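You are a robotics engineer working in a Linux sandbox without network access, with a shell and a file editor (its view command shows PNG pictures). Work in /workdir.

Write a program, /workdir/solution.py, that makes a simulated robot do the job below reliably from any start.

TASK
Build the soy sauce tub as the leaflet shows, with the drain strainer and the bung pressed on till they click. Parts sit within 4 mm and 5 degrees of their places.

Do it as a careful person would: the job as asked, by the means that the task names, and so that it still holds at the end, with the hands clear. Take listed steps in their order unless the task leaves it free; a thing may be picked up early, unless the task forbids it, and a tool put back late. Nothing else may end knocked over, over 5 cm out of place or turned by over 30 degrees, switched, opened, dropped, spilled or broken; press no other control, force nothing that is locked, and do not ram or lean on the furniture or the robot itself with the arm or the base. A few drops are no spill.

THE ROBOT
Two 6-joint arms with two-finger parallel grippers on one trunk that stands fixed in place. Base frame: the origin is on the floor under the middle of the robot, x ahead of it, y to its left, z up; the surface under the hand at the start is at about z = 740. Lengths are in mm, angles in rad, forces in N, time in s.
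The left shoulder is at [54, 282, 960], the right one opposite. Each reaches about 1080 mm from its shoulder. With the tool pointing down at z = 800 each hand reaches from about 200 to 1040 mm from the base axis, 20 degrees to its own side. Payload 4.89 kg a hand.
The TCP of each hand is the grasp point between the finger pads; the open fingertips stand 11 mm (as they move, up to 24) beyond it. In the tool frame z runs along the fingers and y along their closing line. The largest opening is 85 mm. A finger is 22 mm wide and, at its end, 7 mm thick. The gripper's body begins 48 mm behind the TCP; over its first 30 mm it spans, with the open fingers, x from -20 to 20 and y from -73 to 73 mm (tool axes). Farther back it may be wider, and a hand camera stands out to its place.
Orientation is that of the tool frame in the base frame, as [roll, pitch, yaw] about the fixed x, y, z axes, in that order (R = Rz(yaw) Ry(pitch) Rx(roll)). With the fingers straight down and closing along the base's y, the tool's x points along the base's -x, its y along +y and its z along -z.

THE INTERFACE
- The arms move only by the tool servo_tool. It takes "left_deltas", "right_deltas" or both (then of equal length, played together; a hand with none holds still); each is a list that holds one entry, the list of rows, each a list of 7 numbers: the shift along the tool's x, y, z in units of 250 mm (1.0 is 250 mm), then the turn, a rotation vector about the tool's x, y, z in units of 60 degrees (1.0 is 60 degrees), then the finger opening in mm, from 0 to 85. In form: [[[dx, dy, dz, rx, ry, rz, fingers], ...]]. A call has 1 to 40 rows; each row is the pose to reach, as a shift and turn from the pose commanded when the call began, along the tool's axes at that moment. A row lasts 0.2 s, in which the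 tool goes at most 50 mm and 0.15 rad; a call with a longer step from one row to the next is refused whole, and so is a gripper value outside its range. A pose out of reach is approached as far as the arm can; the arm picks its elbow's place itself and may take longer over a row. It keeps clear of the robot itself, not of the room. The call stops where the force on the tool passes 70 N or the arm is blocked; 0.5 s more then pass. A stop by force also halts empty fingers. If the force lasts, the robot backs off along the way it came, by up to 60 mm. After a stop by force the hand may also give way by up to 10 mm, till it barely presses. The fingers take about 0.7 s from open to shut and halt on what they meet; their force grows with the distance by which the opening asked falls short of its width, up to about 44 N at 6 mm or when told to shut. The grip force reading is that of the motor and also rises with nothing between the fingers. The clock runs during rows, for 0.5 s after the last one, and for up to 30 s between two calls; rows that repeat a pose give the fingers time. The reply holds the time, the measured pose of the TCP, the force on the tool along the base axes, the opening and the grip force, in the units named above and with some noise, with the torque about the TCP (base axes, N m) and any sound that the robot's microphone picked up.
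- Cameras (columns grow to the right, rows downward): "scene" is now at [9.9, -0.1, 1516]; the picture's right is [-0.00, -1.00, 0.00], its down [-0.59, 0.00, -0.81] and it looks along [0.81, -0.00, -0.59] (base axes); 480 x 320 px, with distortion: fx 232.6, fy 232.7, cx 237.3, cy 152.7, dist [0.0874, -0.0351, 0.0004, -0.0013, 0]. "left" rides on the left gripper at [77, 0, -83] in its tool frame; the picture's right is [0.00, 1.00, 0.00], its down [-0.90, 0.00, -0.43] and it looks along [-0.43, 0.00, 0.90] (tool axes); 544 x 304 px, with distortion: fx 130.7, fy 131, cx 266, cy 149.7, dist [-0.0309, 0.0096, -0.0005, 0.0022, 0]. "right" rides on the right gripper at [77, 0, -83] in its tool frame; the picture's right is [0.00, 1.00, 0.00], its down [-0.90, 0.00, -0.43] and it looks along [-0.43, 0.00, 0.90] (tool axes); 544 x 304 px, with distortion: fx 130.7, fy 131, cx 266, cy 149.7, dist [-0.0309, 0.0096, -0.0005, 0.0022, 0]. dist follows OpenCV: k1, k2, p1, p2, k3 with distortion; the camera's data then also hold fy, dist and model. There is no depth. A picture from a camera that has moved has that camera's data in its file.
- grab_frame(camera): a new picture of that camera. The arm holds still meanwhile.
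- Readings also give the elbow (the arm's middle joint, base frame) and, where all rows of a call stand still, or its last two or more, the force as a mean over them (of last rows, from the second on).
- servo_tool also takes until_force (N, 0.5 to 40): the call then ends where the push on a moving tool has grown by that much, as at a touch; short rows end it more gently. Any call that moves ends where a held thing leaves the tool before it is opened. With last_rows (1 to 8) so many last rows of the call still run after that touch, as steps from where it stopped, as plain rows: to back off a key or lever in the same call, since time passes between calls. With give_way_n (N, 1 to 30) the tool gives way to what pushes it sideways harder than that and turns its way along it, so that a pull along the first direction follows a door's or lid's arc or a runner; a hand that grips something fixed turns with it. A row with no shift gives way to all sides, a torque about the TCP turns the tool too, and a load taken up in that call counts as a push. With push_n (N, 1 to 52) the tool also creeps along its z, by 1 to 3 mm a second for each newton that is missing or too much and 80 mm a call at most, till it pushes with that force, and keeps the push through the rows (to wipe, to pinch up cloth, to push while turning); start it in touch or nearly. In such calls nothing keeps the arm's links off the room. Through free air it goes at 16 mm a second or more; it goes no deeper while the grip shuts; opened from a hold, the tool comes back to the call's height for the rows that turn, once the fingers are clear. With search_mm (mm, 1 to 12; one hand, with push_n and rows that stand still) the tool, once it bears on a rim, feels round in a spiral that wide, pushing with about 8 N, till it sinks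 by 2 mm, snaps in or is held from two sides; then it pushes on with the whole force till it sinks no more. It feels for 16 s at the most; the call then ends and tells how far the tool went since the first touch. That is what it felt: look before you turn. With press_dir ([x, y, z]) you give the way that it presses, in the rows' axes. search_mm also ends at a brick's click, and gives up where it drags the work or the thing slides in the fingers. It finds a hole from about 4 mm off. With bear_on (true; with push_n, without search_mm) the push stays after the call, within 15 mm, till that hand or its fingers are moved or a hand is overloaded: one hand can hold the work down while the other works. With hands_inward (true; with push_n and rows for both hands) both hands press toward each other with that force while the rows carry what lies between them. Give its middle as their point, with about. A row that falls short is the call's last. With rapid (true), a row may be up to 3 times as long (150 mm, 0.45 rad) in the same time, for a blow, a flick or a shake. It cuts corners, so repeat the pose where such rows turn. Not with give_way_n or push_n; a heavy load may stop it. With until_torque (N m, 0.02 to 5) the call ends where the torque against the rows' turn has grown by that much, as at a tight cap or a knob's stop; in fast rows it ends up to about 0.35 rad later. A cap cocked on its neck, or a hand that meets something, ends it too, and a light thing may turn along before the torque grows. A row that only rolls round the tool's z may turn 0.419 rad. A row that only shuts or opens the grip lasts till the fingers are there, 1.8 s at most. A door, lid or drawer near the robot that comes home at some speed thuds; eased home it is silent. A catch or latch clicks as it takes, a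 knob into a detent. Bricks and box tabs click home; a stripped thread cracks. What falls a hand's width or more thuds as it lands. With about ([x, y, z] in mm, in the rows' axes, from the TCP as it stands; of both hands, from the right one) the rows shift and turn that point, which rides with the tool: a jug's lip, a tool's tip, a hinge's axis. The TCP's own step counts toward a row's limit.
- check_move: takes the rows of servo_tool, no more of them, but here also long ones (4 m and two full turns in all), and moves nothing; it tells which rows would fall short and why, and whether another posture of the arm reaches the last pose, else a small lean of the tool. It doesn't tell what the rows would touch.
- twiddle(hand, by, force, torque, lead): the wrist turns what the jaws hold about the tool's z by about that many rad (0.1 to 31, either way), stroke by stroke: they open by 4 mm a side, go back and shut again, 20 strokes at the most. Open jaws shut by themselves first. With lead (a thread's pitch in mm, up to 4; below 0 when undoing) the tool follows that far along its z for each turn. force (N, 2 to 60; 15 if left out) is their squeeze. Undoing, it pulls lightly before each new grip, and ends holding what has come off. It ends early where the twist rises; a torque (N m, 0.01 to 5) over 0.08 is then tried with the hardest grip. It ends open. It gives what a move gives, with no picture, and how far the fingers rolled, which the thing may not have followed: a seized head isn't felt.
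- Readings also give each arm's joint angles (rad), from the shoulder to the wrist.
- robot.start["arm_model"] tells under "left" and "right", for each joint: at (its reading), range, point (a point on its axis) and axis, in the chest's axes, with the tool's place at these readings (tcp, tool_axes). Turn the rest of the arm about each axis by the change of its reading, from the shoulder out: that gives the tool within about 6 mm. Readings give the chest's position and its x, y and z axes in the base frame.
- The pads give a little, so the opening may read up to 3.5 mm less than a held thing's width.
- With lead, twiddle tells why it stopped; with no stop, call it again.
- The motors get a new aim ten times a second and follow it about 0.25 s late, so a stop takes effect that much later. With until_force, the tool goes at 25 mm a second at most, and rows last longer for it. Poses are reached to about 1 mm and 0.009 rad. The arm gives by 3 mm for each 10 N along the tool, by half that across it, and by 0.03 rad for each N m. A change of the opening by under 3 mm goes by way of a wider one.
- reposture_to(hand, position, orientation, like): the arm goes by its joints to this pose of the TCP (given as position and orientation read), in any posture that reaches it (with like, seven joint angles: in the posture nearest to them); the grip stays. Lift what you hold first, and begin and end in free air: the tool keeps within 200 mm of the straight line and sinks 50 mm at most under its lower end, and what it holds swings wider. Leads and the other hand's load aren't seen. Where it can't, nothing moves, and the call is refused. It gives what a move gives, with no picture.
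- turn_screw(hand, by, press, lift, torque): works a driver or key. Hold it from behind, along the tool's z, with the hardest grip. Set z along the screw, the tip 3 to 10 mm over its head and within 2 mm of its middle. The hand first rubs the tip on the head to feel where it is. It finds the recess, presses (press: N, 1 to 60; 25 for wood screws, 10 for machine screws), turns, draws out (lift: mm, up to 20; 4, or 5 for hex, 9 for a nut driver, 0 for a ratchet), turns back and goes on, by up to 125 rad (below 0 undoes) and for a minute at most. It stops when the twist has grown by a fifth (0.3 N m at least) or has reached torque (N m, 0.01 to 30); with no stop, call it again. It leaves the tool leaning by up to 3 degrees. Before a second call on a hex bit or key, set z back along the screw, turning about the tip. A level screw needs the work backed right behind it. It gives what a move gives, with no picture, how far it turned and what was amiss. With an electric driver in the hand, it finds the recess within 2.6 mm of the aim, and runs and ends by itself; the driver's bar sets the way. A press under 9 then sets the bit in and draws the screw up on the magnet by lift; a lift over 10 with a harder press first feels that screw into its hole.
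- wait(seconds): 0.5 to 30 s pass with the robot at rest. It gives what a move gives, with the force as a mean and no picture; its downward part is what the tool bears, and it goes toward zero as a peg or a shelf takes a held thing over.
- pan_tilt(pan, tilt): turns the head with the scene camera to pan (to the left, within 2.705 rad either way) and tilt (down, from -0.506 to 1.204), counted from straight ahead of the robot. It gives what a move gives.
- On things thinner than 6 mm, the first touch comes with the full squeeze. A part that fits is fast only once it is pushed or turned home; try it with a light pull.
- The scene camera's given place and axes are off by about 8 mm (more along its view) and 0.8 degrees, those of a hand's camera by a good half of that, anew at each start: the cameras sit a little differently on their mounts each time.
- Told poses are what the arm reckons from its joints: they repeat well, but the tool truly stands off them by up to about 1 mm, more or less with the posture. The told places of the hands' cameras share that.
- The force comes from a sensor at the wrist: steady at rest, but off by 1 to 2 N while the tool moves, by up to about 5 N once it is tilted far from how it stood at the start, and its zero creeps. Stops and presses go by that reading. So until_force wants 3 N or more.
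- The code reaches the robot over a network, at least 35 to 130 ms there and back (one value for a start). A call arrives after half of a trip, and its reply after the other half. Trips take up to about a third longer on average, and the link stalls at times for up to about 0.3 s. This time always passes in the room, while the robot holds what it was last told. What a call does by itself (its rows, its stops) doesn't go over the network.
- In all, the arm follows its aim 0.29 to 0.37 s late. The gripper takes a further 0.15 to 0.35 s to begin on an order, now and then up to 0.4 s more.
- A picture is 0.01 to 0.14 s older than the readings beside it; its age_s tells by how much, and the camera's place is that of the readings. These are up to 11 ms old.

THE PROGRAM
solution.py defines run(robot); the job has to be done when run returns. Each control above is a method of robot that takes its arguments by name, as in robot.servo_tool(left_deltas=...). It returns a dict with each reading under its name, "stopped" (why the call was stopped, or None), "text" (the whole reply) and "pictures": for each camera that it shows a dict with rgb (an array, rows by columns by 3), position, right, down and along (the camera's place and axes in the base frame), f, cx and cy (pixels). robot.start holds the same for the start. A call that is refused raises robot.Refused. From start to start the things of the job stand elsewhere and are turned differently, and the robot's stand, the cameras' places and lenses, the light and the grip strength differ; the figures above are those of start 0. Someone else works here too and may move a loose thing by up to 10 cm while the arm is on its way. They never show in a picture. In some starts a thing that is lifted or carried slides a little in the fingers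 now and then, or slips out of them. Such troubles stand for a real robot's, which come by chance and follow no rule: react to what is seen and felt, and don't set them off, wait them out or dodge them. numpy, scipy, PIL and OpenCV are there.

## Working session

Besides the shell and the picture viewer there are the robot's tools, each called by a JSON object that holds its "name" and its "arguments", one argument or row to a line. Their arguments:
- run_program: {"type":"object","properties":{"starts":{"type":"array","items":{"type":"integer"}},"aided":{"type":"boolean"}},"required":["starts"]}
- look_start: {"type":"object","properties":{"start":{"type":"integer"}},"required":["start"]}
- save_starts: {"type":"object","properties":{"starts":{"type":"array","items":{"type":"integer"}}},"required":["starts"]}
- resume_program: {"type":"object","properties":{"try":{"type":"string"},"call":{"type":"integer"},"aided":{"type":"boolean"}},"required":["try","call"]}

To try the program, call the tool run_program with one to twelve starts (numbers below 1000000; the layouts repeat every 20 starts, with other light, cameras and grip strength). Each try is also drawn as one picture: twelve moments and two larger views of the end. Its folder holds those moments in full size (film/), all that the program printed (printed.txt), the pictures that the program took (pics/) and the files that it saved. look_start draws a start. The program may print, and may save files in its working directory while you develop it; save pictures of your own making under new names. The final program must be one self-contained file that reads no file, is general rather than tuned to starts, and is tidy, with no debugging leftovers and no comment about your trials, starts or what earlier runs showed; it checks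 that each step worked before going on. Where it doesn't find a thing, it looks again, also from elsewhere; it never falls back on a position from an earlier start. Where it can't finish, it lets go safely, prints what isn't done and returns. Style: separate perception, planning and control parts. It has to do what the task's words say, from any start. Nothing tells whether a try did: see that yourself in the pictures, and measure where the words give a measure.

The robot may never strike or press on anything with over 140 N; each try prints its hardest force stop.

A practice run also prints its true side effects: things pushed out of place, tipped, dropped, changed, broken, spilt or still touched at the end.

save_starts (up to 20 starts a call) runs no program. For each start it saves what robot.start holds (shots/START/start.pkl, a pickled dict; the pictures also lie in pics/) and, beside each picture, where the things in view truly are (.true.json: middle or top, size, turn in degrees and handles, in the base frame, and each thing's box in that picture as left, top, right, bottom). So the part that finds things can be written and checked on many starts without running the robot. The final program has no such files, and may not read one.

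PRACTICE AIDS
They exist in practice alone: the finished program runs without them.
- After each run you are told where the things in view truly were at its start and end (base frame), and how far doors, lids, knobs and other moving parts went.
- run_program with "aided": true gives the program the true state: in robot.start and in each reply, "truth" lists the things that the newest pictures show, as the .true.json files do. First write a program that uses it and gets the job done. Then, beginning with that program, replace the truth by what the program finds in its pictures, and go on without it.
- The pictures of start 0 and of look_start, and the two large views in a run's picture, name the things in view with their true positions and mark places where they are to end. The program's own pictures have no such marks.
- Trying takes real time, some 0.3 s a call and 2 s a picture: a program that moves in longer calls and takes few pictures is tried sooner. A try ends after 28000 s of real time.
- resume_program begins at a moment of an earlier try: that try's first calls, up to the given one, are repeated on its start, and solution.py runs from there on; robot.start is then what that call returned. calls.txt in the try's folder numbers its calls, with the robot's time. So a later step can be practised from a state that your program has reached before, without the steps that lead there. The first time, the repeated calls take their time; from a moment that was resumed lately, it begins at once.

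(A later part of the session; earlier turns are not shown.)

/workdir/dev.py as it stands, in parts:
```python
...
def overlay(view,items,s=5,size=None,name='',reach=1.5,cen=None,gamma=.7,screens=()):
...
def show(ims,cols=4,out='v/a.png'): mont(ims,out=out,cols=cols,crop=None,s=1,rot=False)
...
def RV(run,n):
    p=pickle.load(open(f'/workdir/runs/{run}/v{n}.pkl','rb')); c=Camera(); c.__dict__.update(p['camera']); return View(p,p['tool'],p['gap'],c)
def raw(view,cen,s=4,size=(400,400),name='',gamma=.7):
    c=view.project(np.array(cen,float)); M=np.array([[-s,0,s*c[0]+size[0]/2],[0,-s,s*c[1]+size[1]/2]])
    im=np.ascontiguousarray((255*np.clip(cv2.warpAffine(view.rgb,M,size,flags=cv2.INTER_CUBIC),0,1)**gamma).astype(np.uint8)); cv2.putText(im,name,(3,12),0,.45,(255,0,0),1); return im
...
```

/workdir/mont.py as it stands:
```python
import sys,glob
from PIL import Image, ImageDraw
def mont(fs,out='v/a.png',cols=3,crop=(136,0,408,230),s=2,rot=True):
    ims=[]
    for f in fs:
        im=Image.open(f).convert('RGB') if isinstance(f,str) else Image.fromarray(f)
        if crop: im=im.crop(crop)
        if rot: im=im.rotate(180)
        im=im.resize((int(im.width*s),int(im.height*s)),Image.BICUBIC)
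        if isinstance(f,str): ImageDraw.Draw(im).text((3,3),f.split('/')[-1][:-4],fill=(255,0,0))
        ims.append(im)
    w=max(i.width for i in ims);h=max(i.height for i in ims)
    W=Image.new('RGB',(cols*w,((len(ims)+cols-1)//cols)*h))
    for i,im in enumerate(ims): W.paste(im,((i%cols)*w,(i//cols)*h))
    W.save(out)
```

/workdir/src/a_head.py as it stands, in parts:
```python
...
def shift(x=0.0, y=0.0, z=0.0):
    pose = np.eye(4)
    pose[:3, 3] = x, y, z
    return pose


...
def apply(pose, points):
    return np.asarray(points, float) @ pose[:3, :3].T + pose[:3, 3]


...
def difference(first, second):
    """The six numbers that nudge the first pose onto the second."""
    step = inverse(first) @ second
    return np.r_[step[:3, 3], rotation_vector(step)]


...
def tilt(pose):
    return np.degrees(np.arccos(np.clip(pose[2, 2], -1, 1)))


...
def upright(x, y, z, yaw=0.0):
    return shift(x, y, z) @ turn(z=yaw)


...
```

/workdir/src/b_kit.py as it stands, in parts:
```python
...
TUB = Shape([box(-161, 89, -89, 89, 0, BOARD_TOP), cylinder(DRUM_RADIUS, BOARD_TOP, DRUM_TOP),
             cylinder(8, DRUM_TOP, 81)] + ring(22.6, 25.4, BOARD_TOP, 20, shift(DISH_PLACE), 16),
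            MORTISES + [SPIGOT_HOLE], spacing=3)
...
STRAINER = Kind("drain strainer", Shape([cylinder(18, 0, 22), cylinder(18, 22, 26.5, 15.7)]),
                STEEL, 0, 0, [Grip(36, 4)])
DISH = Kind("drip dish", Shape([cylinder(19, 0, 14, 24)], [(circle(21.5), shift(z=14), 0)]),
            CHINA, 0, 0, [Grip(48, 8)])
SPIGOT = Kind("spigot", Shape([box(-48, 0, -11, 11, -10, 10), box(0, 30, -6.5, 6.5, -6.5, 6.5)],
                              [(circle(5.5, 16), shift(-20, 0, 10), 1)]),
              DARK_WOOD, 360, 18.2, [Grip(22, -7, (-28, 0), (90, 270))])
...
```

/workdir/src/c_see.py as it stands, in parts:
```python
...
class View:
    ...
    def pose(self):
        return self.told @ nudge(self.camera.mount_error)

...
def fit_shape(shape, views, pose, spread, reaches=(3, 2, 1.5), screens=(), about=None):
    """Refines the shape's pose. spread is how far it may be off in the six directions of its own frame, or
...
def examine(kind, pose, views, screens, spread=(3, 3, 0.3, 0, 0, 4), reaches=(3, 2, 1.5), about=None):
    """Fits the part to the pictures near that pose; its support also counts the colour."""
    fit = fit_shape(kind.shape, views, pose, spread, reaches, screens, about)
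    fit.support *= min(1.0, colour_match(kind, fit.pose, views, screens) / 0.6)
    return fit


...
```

{"name": "run_program", "arguments": {
  "starts": [2,20,12,13]
}}

```text
start 2: the program ran to its end; ended at 136 s after 82 calls; force stops 0; side effects: tub dish is still touched; picture: runs/014_start2/film.png
truly, at the start (base frame, mm): tub bottom middle [824.0, -30.0, 780.0], turned -95.0 degrees; stave middle [820.0, 355.0, 812.0], turned -90.0 degrees; stave middle [820.0, 307.0, 812.0], turned -90.0 degrees; stave middle [820.0, 259.0, 812.0], turned -90.0 degrees; stave middle [820.0, 211.0, 812.0], turned -90.0 degrees; stave middle [820.0, 163.0, 812.0], turned -90.0 degrees; stave middle [820.0, 115.0, 812.0], turned -90.0 degrees; stave middle [915.0, 355.0, 812.0], turned -90.0 degrees; stave middle [915.0, 307.0, 812.0], turned -90.0 degrees; stave middle [915.0, 259.0, 812.0], turned -90.0 degrees; stave middle [915.0, 211.0, 812.0], turned -90.0 degrees; stave middle [915.0, 163.0, 812.0], turned -90.0 degrees; stave middle [915.0, 115.0, 812.0], turned -90.0 degrees; broad hoop middle [871.0, -263.0, 763.0], turned -90.0 degrees; narrow hoop middle [701.0, -263.0, 758.0], turned -90.0 degrees; drip dish middle [738.0, 135.0, 757.0], turned -90.0 degrees
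truly, at the end (base frame, mm): tub bottom middle [823.0, -30.0, 780.0], turned -95.0 degrees; stave middle [820.0, 355.0, 812.0], turned -90.0 degrees; stave middle [820.0, 307.0, 812.0], turned -90.0 degrees; stave middle [820.0, 259.0, 812.0], turned -90.0 degrees; stave middle [820.0, 211.0, 812.0], turned -90.0 degrees; stave middle [820.0, 163.0, 812.0], turned -90.0 degrees; stave middle [820.0, 115.0, 812.0], turned -90.0 degrees; stave middle [915.0, 355.0, 812.0], turned -90.0 degrees; stave middle [915.0, 211.0, 812.0], turned -90.0 degrees; stave middle [915.0, 163.0, 812.0], turned -90.0 degrees; stave middle [915.0, 115.0, 812.0], turned -90.0 degrees; broad hoop middle [871.0, -263.0, 763.0], turned -90.0 degrees; narrow hoop middle [701.0, -263.0, 758.0], turned -90.0 degrees; drip dish middle [737.0, -25.0, 768.0], turned -94.0 degrees; wooden tap middle [788.0, -390.0, 768.0], turned 0.0 degrees; tap key middle [688.0, -410.0, 768.0], turned -90.0 degrees
Stopped: the drip dish won't go in. Not done: drip dish, spigot, spigot key, stave 1, stave 2, stave 3, stave 4, stave 5, stave 6, stave 7, stave 8, stave 9, stave 10, stave 11, stave 12, broad hoop, narrow hoop, lid, bung.

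start 20: the program ran to its end; ended at 134 s after 84 calls; force stops 0; side effects: tub dish is still touched; picture: runs/014_start20/film.png
truly, at the start (base frame, mm): tub bottom middle [836.0, -36.0, 780.0], turned -81.0 degrees; stave middle [819.0, 354.0, 812.0], turned -90.0 degrees; stave middle [819.0, 306.0, 812.0], turned -90.0 degrees; stave middle [819.0, 258.0, 812.0], turned -90.0 degrees; stave middle [819.0, 210.0, 812.0], turned -90.0 degrees; stave middle [818.0, 162.0, 812.0], turned -90.0 degrees; stave middle [818.0, 114.0, 812.0], turned -90.0 degrees; stave middle [914.0, 354.0, 812.0], turned -90.0 degrees; stave middle [914.0, 306.0, 812.0], turned -90.0 degrees; stave middle [914.0, 258.0, 812.0], turned -90.0 degrees; stave middle [914.0, 210.0, 812.0], turned -90.0 degrees; stave middle [913.0, 162.0, 812.0], turned -90.0 degrees; stave middle [913.0, 114.0, 812.0], turned -90.0 degrees; broad hoop middle [868.0, -255.0, 763.0], turned -89.0 degrees; narrow hoop middle [698.0, -259.0, 758.0], turned -89.0 degrees; drip dish middle [736.0, 134.0, 757.0], turned -90.0 degrees
truly, at the end (base frame, mm): tub bottom middle [835.0, -36.0, 780.0], turned -81.0 degrees; stave middle [819.0, 354.0, 812.0], turned -90.0 degrees; stave middle [819.0, 306.0, 812.0], turned -90.0 degrees; stave middle [819.0, 258.0, 812.0], turned -90.0 degrees; stave middle [819.0, 210.0, 812.0], turned -90.0 degrees; stave middle [818.0, 162.0, 812.0], turned -90.0 degrees; stave middle [818.0, 114.0, 812.0], turned -90.0 degrees; stave middle [914.0, 354.0, 812.0], turned -90.0 degrees; stave middle [914.0, 306.0, 812.0], turned -90.0 degrees; stave middle [914.0, 258.0, 812.0], turned -90.0 degrees; stave middle [914.0, 210.0, 812.0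], turned -90.0 degrees; stave middle [913.0, 162.0, 812.0], turned -90.0 degrees; stave middle [913.0, 114.0, 812.0], turned -90.0 degrees; broad hoop middle [868.0, -255.0, 763.0], turned -89.0 degrees; narrow hoop middle [698.0, -259.0, 758.0], turned -89.0 degrees; drip dish middle [750.0, -52.0, 768.0], turned -96.0 degrees
Stopped: the drip dish won't go in. Not done: drip dish, spigot, spigot key, stave 1, stave 2, stave 3, stave 4, stave 5, stave 6, stave 7, stave 8, stave 9, stave 10, stave 11, stave 12, broad hoop, narrow hoop, lid, bung.

start 12: the program ran to its end; ended at 137 s after 82 calls; force stops 0; side effects: tub dish is still touched; picture: runs/014_start12/film.png
truly, at the start (base frame, mm): tub bottom middle [790.0, -73.0, 780.0], turned -90.0 degrees; stave middle [820.0, 355.0, 812.0], turned -90.0 degrees; stave middle [820.0, 307.0, 812.0], turned -90.0 degrees; stave middle [820.0, 259.0, 812.0], turned -90.0 degrees; stave middle [820.0, 211.0, 812.0], turned -90.0 degrees; stave middle [820.0, 163.0, 812.0], turned -90.0 degrees; stave middle [820.0, 115.0, 812.0], turned -90.0 degrees; stave middle [915.0, 355.0, 812.0], turned -90.0 degrees; stave middle [915.0, 307.0, 812.0], turned -90.0 degrees; stave middle [915.0, 259.0, 812.0], turned -90.0 degrees; stave middle [915.0, 211.0, 812.0], turned -90.0 degrees; stave middle [915.0, 163.0, 812.0], turned -90.0 degrees; stave middle [915.0, 115.0, 812.0], turned -90.0 degrees; broad hoop middle [871.0, -263.0, 763.0], turned -90.0 degrees; narrow hoop middle [701.0, -263.0, 758.0], turned -90.0 degrees; drip dish middle [738.0, 135.0, 757.0], turned -90.0 degrees
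truly, at the end (base frame, mm): tub bottom middle [790.0, -73.0, 780.0], turned -90.0 degrees; stave middle [820.0, 355.0, 812.0], turned -90.0 degrees; stave middle [820.0, 307.0, 812.0], turned -90.0 degrees; stave middle [820.0, 259.0, 812.0], turned -90.0 degrees; stave middle [820.0, 211.0, 812.0], turned -90.0 degrees; stave middle [820.0, 163.0, 812.0], turned -90.0 degrees; stave middle [820.0, 115.0, 812.0], turned -90.0 degrees; stave middle [915.0, 355.0, 812.0], turned -90.0 degrees; stave middle [915.0, 163.0, 812.0], turned -90.0 degrees; stave middle [915.0, 115.0, 812.0], turned -90.0 degrees; broad hoop middle [871.0, -263.0, 763.0], turned -90.0 degrees; narrow hoop middle [701.0, -263.0, 758.0], turned -90.0 degrees; drip dish middle [704.0, -75.0, 767.0], turned -90.0 degrees; wooden tap middle [788.0, -390.0, 768.0], turned 0.0 degrees; tap key middle [688.0, -410.0, 768.0], turned -90.0 degrees; tub lid middle [700.0, 295.0, 766.0], turned -90.0 degrees
Stopped: the drip dish won't go in. Not done: drip dish, spigot, spigot key, stave 1, stave 2, stave 3, stave 4, stave 5, stave 6, stave 7, stave 8, stave 9, stave 10, stave 11, stave 12, broad hoop, narrow hoop, lid, bung.

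start 13: the program ran to its end; ended at 202 s after 123 calls; force stops 0; side effects: tub key is still touched; picture: runs/014_start13/film.png
truly, at the start (base frame, mm): tub bottom middle [834.0, -74.0, 780.0], turned -90.0 degrees; stave middle [820.0, 355.0, 812.0], turned -90.0 degrees; stave middle [820.0, 307.0, 812.0], turned -90.0 degrees; stave middle [820.0, 259.0, 812.0], turned -90.0 degrees; stave middle [820.0, 211.0, 812.0], turned -90.0 degrees; stave middle [820.0, 163.0, 812.0], turned -90.0 degrees; stave middle [820.0, 115.0, 812.0], turned -90.0 degrees; stave middle [915.0, 355.0, 812.0], turned -90.0 degrees; stave middle [915.0, 307.0, 812.0], turned -90.0 degrees; stave middle [915.0, 259.0, 812.0], turned -90.0 degrees; stave middle [915.0, 211.0, 812.0], turned -90.0 degrees; stave middle [915.0, 163.0, 812.0], turned -90.0 degrees; stave middle [915.0, 115.0, 812.0], turned -90.0 degrees; broad hoop middle [871.0, -263.0, 763.0], turned -90.0 degrees; narrow hoop middle [701.0, -263.0, 758.0], turned -90.0 degrees; drip dish middle [738.0, 135.0, 757.0], turned -90.0 degrees
truly, at the end (base frame, mm): tub bottom middle [835.0, -73.0, 780.0], turned -90.0 degrees; stave middle [820.0, 355.0, 812.0], turned -90.0 degrees; stave middle [820.0, 307.0, 812.0], turned -90.0 degrees; stave middle [820.0, 259.0, 812.0], turned -90.0 degrees; stave middle [820.0, 211.0, 812.0], turned -90.0 degrees; stave middle [820.0, 163.0, 812.0], turned -90.0 degrees; stave middle [820.0, 115.0, 812.0], turned -90.0 degrees; stave middle [915.0, 355.0, 812.0], turned -90.0 degrees; stave middle [915.0, 307.0, 812.0], turned -90.0 degrees; stave middle [915.0, 259.0, 812.0], turned -90.0 degrees; stave middle [915.0, 211.0, 812.0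], turned -90.0 degrees; stave middle [915.0, 163.0, 812.0], turned -90.0 degrees; stave middle [915.0, 115.0, 812.0], turned -90.0 degrees; broad hoop middle [871.0, -263.0, 763.0], turned -90.0 degrees; narrow hoop middle [701.0, -263.0, 758.0], turned -90.0 degrees; drip dish middle [748.0, -74.0, 763.0], turned -90.0 degrees
Stopped: the spigot key won't go in. Not done: spigot key, stave 1, stave 2, stave 3, stave 4, stave 5, stave 6, stave 7, stave 8, stave 9, stave 10, stave 11, stave 12, broad hoop, narrow hoop, lid, bung.
```

```bash
cd /workdir && grep -v "^found\|  view" runs/014_start2/log.txt | cut -c1-150 | head -40; echo; grep -v "^found" runs/014_start13/log.txt | sed -n '/== drain/,$p' | cut -c1-150 | head -70
```

```text
front 0 [87.6 25.6 23.8 31.7 31.4 39.1 41.8 47.4 55.6 25.7 42.5 29.8]
tub found 0.90 [863.6 -32.6] -5.44
calibrated 0.99 [ 1.2 -3.5  2.5  0.3 -0.1 -0.2] [860.1 -32.8 740.4] -5.18
front 0 [90.  26.4 25.1 26.9 38.6 28.9 26.5 36.6 38.1 32.3 36.6 34.3]
calibrated 1.00 [ 3.7  2.7  4.7  0.1 -0.2 -0.2] [859.9 -33.2 739.9] -5.29
front 0 [88.8 38.5 38.6 40.1 45.2 46.6 46.5 49.3 40.2 37.8 34.1 36.9]
== drain strainer right [ 903.4 -412.3] 10.00 28.30
before pick 0.62 [-0.8 -0.9 -0.3  0.   0.   0.6]
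gripped 35.50 [-0.1 -0.   0.1] [-0.4  0.3  0.7]
in hand 0.76 [ 1.9 -0.  -1.3 -0.2  1.3 -0.1]
tub 0.87 [-0.   0.4  0.1]
mouth [ 0.7 -0.3  0.2] [-0.3  0.1  0.4]
heard snap
seat 0 9 -0.16 [ 1.  -0.1 -0.2] [1.5 0.9 0.9]
after 0.72 [-0.1 -0.6  0.1 -1.8  1.7  0.2]
== drip dish left [737.9 135.5] 0.00 67.40
before pick 0.90 [-0.1 -0.3  0.3  0.   0.   0. ]
gripped 47.20 [ 0.2 -0.2  0.3] [-0.2  0.4 -0.3]
in hand 0.59 [-0.6 -0.2  0.6 -0.   0.4  0.1]
tub 0.92 [ 1.3 -0.8 -0.1]
mouth [-0.1  0.1  0.3] [-0.4 -0.2 -0.6]
seat 0 4 6.85 [-0.1  0.1  6.9] [-0.5  0.7  0.4]
in hand 0.64 [ 0.1  0.5  0.3 -0.2 -0.1  0. ]
tub 0.91 [0.  0.3 0. ]
mouth [-0.3 -0.1 -0.2] [-0.2  0.5 -0.3]
seat 1 4 7.05 [-0.4 -0.3  7. ] [-0.8 -0.5 -0.2]
mouth [0.8 0.6 0.1] [-0.1  0.3 -0.7]
seat 2 4 8.35 [0.7 0.7 8.3] [-0.2  0.2 -0.3]
mouth [-0.8 -0.7  0.3] [-0.2 -0.1 -0.6]
seat 3 4 8.15 [-0.8 -0.7  8.1] [-0.3  0.6  0.1]
in hand 0.78 [ 0.3 -0.3 -0.  -0.4 -0.9  0.1]
tub 0.92 [-0.  -0.1  0. ]
mouth [-0.2  0.2 -0.4] [ 0.   0.2 -0.3]
seat 4 4 3.92 [ 0.1 -0.1  3.9] [0.1 0.  0.1]
seat 4 6.80 3.92 [ 0.2 -0.3  3.9] [-0.3  0.6  0.9]
mouth [-1.4 -0.5 -1.9] [-5.3 -2.4 -0.1]
seat 5 4 8.82 [1.1 0.6 8.8] [-0.3  0.3 -0.1]
mouth [-0.2 -0.5 -0.6] [-0.2 -0.3 -0.2]
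seat 6 4 8.02 [-0.1 -0.2  8. ] [-0.4  0.8  0.1]
in hand 0.58 [-0.3 -0.2 -0.1  0.1  0.1  0.1]

== drain strainer right [ 901.6 -413.4] 5.00 27.70
  view 15 70.30
before pick 0.69 [ 0.3  0.3 -0.3  0.   0.  -0.2]
gripped 35.60 [ 0.1 -1.2  0.4] [ 0.1 -1.3  0.3]
  view 16 78.20
in hand 0.75 [ 3.4  0.3 -0.4  0.8 -2.7 -0.1]
tub 0.84 [0.1 0.6 0.1]
mouth [-0.3 -0.6  0.2] [ 0.  -0.1 -0.4]
seat 0 9 6.40 [ 0.1 -0.7  6.4] [ 0.1 -0.4  0.1]
seat 0 15.30 6.10 [0.  0.  6.1] [-0.2  0.8  1.2]
  view 17 84.40
in hand 0.75 [ 0.4  0.  -0.5 -0.1  0.2 -0. ]
tub 0.88 [0.1 0.2 0. ]
mouth [ 0.2  0.3 -0.7] [-0.1 -0.7 -0.9]
seat 1 9 3.88 [ 0.9 -0.1  3.9] [ 2.3  0.1 -0.2]
heard snap
seat 1 15.30 -3.52 [ 1.3 -0.1 -3.5] [ 5.6 -0.2  4.8]
  view 18 92.70
after 0.65 [ 0.2 -0.  -1.1  0.2  1.9 -0. ]
== drip dish left [736.6 134.9] 0.00 67.10
  view 19 99.90
before pick 0.90 [0.5 0.2 0.5 0.  0.  0.2]
gripped 47.30 [0.  0.1 0.5] [ 0.3  0.  -0.2]
  view 20 106.80
in hand 0.29 [ -1.3   0.4 -11.7  -0.7  -1.4   0. ]
tub 0.93 [ 1.  -1.6 -0.2]
mouth [0.8 0.2 0.2] [-0.7 -0.2  0. ]
seat 0 4 5.61 [0.4 0.2 5.6] [-0.8  0.1  0.2]
  view 21 111.60
in hand 0.23 [-8.   4.2 -3.5  8.6 15.8 -0.1]
tub 0.96 [ 0.1 -0.   0. ]
mouth [0.1 0.1 0. ] [-0.4  0.  -0.2]
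seat 1 4 5.81 [ 0.2 -0.1  5.8] [-1.4 -0.6  0.2]
mouth [-0.2 -0.3  0. ] [-1.   0.2  0.3]
seat 2 4 6.41 [-0.1 -0.2  6.4] [-0.8  0.7  0.7]
mouth [ 0.6 -0.2  0.4] [-0.2  0.  -0.5]
seat 3 4 6.31 [ 0.4 -0.4  6.3] [-0.8  0.   0.3]
  view 22 121.60
in hand 0.23 [ 0.4  0.3  1.3 -1.3 -2.6 -0. ]
tub 0.91 [-0.   0.1 -0. ]
mouth [-0.2  1.   0.2] [-1.2 -0.1 -0.4]
seat 4 4 2.91 [-0.4  1.   2.9] [-0.8  0.1 -0.3]
seat 4 6.80 2.11 [ 0.5 -0.2  2.1] [-1.6  0.2  0. ]
  view 23 129.50
after 0.34 [-0.3 -0.1  2.5 -0.6 -0.7 -0. ]
== spigot right [ 786.8 -380.6] 0.00 96.70
  view 24 137.40
before pick 0.90 [-0.  -0.7  0.   0.   0.  -0.2]
gripped 22.10 [ 0.2 -0.4 -0.5] [ 0.1 -0.5  0.8]
  view 25 146.10
in hand 0.54 [-1.1  0.  -0.4 -0.   0.7  0. ]
tub 0.77 [0.7 1.5 0.4]
mouth [ 0.2 -0.2 -0.2] [-0.3 -0.4 -0.5]
seat 0 4 2.03 [-2.   0.2 -0.1] [ 0.3  1.2 -0.7]
  view 26 153.90
after 0.16 [-2.8 -0.  -0.4 -0.  -0.6  0.2]
== spigot key right [ 685.  -409.8] 0.00 153.90
  view 27 157.00
before pick 0.87 [ 2.2  0.2 -0.   0.   0.   0. ]
gripped 31.90 [0.1 0.1 0.1] [ 0.1 -0.8 -0.3]
  view 28 165.00
in hand 0.14 [ 0.1  0.  -0.7  0.   0.3 -0. ]
tub 0.69 [-0.   0.3 -0.3]
mouth [-0.1 -0.7  0.1] [ 0.3 -0.3  0.1]
seat 0 5 17.14 [-0.1 -0.3 17.1] [ 0.  -0.8  0.7]
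  view 29 169.50
in hand 0.20 [ 0.2  0.  -0.6  0.   0.3 -0.1]
tub 0.74 [0.4 0.1 0.2]
mouth [-0.   0.5  0.1] [-0.2 -0.7 -0.4]
seat 1 5 17.24 [-0.3  0.5 17.2] [ 0.6 -0.9  0.6]
```

```bash
cd /workdir && cat > t16.py <<'EOF'
from dev import *
ims=[]
for r,ns,kind,p0,h in (('014_start13',(15,16),STRAINER,upright(901.6,-413.4,750),0),('014_start13',(19,20),DISH,upright(736.6,134.9,750),0),('014_start2',(15,16),STRAINER,upright(903.4,-412.3,750),0),('014_start2',(18,19),DISH,upright(737.9,135.5,750),0)):
    v=RV(r,ns[0]); f=examine(kind,p0,[v],[],(2,2,.3,0,0,2)); print(f.pose[:3,3],f.support)
    ims.append(overlay(v,[(kind.shape,f.pose)],6,cen=apply(f.pose,(0,0,10))))
    w=RV(r,ns[1]); d=w.tool[:3,3]
    g=min(kind.grips[0].tools,key=lambda t:abs(tilt(t)-tilt(w.tool))+np.linalg.norm(difference(w.tool,shift(*w.tool[:3,3])@shift(*-t[:3,3])@t)[3:])*.1)
    P=shift(*(w.tool[:3,3]-g[:3,3])); ims.append(overlay(w,[(kind.shape,P)],5,cen=apply(P,(0,0,10))))
show(ims)
EOF
python t16.py
```

```text
[ 902.22 -413.    749.75] 0.7177914110429447
[737.07 135.07 750.44] 0.8986486486486487
[ 903.46 -412.93  749.9 ] 0.6296296296296297
[737.97 135.02 750.65] 0.8767123287671232
```

View /workdir/v/a.png

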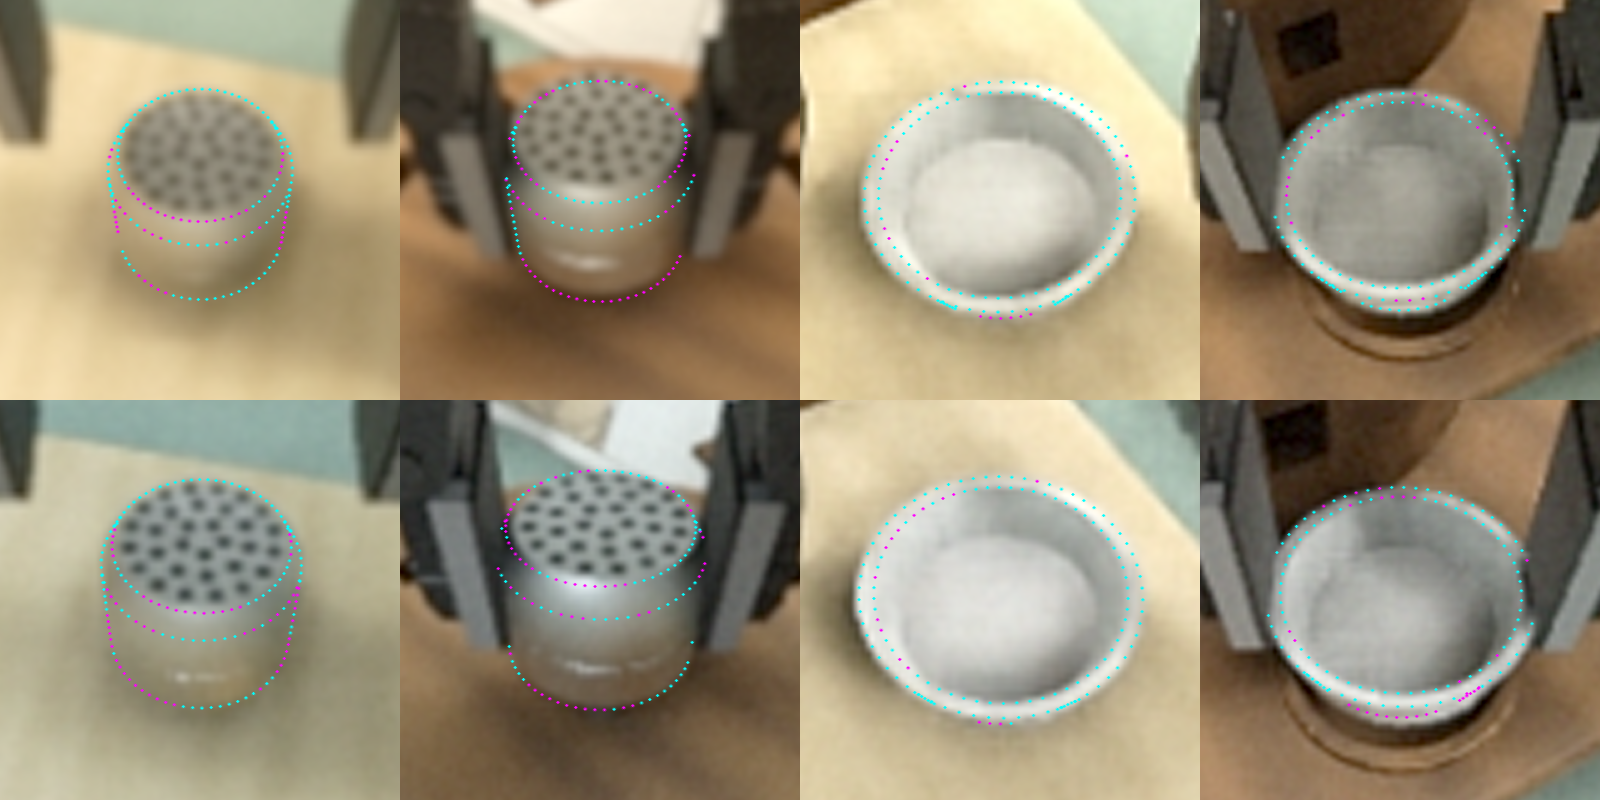

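```bash
cd /workdir && cat > t17.py <<'EOF'
from dev import *
ims=[]; r='014_start13'; tub=upright(871,-73.5,740,0); sp=tub@shift(-83,0,44)
for n in (23,25,26,28,29):
    v=RV(r,n); f3=fit_shape(TUB,[v],tub,(2,2,0,0,0,.5),(3,2,1.5)); f=fit_shape(TUB,[v],tub,(2,2,1,.3,.3,.5),(3,2,1.5))
    print(n,f3.support,difference(tub,f3.pose),f.support,difference(tub,f.pose),apply(f.pose,(-103,0,54))-apply(tub,(-103,0,54)),apply(f3.pose,(-103,0,54))-apply(tub,(-103,0,54)))
    it=[(TUB,f.pose)]
    if n>25:
        g=fit_shape(SPIGOT.shape,[v],f.pose@shift(-83,0,44),(2,.5,.5,1,1,1)); print('   spigot',g.support,difference(f.pose@shift(-83,0,44),g.pose)); it=[(SPIGOT.shape,g.pose)]
    if n in (23,25,26,28): ims+= [raw(v,sp[:3,3]-[20,0,0],4,name=str(n),gamma=.5),overlay(v,it,4,cen=sp[:3,3]-[20,0,0],gamma=.5)]
show(ims)
EOF
python t17.py
```

```text
23 0.8295081967213115 [-0.42 -1.16  0.    0.    0.   -0.23] 0.8366013071895425 [-0.24 -0.99 -0.41  0.08 -0.12 -0.21] [-0.35 -0.67 -0.62] [-0.42 -0.76  0.  ]
25 0.6411483253588517 [0.31 0.48 0.   0.   0.   0.19] 0.6619047619047619 [ 0.48  0.48  0.49 -0.1  -0.27  0.16] [ 0.22  0.29 -0.  ] [0.32 0.14 0.  ]
26 0.7262247838616714 [ 1.21  0.37  0.    0.    0.   -0.14] 0.7270114942528736 [ 1.25  0.38 -0.71  0.08  0.18 -0.12] [ 1.42  0.53 -0.39] [1.21 0.62 0.  ]
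   spigot 0.7152317880794702 [-4.11 -0.34  0.11  0.16 -0.45  0.48]
28 0.6059782608695652 [ 0.1   0.64  0.    0.    0.   -0.1 ] 0.6086956521739131 [ 0.28  0.56 -0.28 -0.06  0.   -0.18] [ 0.29  0.93 -0.28] [0.1  0.81 0.  ]
   spigot 0.5099337748344371 [-2.56 -0.29 -0.1   0.01 -0.71  0.57]
29 0.6366120218579235 [0.56 0.66 0.   0.   0.   0.06] 0.6311475409836066 [ 0.5   0.64 -0.49 -0.02  0.33  0.07] [0.82 0.54 0.1 ] [0.56 0.54 0.  ]
   spigot 0.5298013245033113 [-3.07 -0.18 -0.1   0.09 -0.88  0.29]
```

View /workdir/v/a.png

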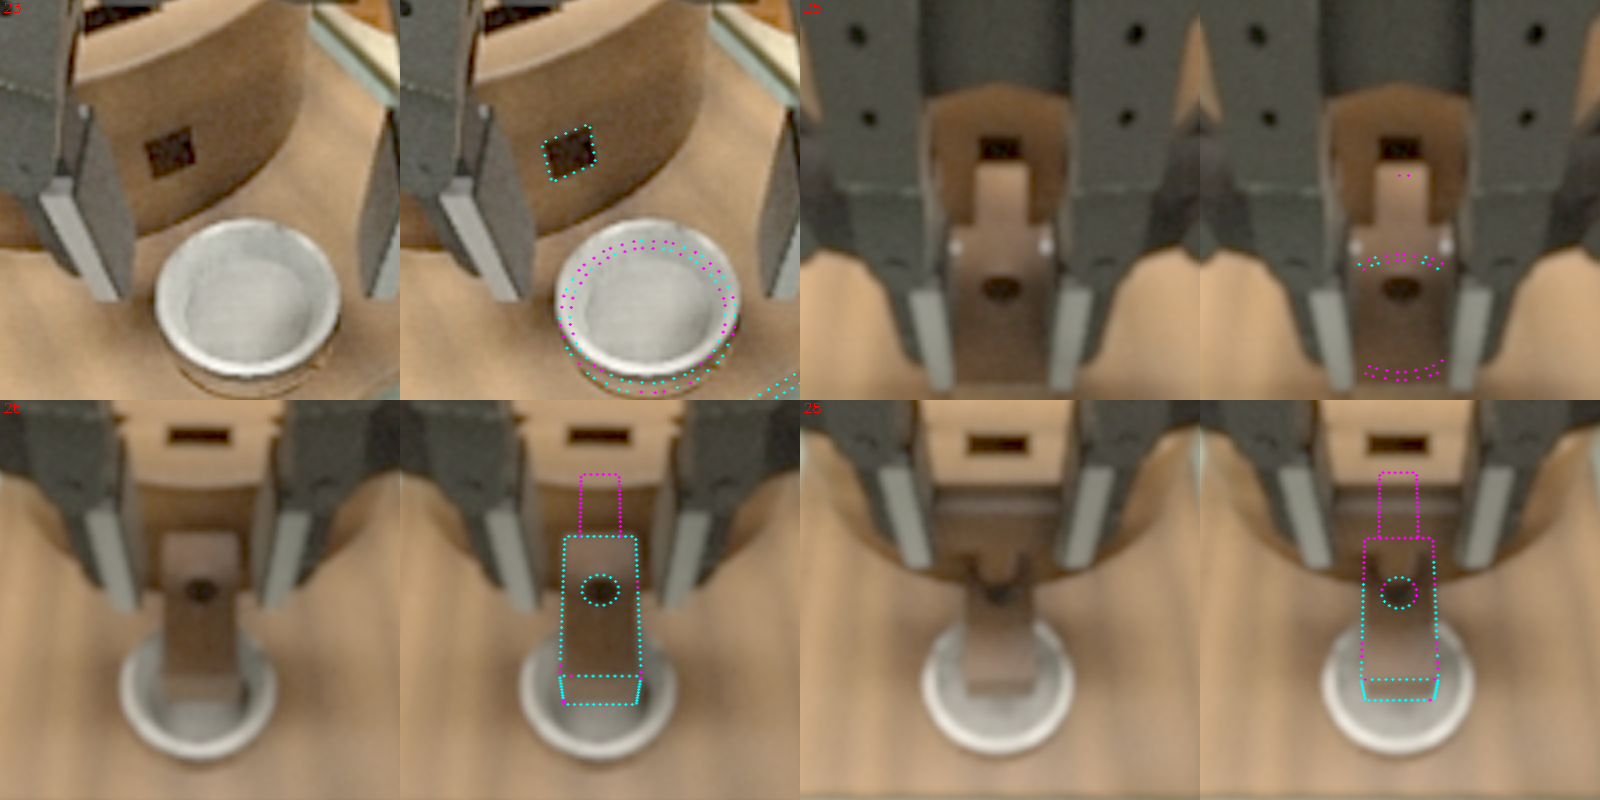

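```bash
cd /workdir && grep -i -A7 "spigot" runs/010_start2/printed.txt | cut -c1-170 | head -30; sed -n 1,12p runs/014_start13/calls.txt | cut -c1-150; grep -c . runs/014_start13/calls.txt; ls runs/014_start13 | tr '\n' ' ' | cut -c1-400
```

```text
== 2 spigot 0 right lean 0 t 34.6
 pick [ 0.1  -0.2  -0.22] [ 0.1  -0.4  -0.32] [0.  1.2 0.9] 22.1
 entry t78 d [-0.3   0.08 -0.22] f [ 0.6  0.  -0.1] gap 22.1  
 seat t82 d [-0.25  0.19 -0.22] f [-1.5  0.4  0.4] gap 22.1 stopped in row 16 (right hand): the force on the tool change 
 open t84 d [-0.25  0.19 -0.22] f [-0.6  0.7  0.2] gap 28.8  
  
== 3 spigot key 0 right lean 0 t 85.4
 pick [0.3  0.6  0.24] [0.3  0.5  0.34] [-0.1  0.5  0.6] 31.9
 entry t102 d [ 0.08  0.3  -0.06] f [-0.2  0.5  0.5] gap 31.9  
 seat t105 d [ 0.28  0.8  -1.16] f [-0.4 -0.1  5.3] gap 31.9  
 open t106 d [ 0.28  0.8  -0.96] f [-0.2  0.4  0.4] gap 38.9  
  
== 4 stave 0 right lean 50 t 107.6
 pick [0.3  0.62 0.41] [0.2  0.52 0.41] [-0.6  1.4  1.7] 10.8
1 2.0 s servo_tool
2 4.2 s servo_tool
3 4.3 s grab_frame
4 6.3 s servo_tool
5 6.4 s grab_frame
6 9.2 s servo_tool
7 9.3 s grab_frame
8 13.2 s servo_tool
9 13.3 s grab_frame
10 16.9 s servo_tool
11 17.0 s grab_frame
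12 20.2 s servo_tool
123
calls.txt film film.png log.txt pics printed.txt solution.py v0.pkl v1.pkl v10.pkl v11.pkl v12.pkl v13.pkl v14.pkl v15.pkl v16.pkl v17.pkl v18.pkl v19.pkl v2.pkl v20.pkl v21.pkl v22.pkl v23.pkl v24.pkl v25.pkl v26.pkl v27.pkl v28.pkl v29.pkl v3.pkl v30.pkl v31.pkl v32.pkl v4.pkl v5.pkl v6.pkl v7.pkl v8.pkl v9.pkl 
```

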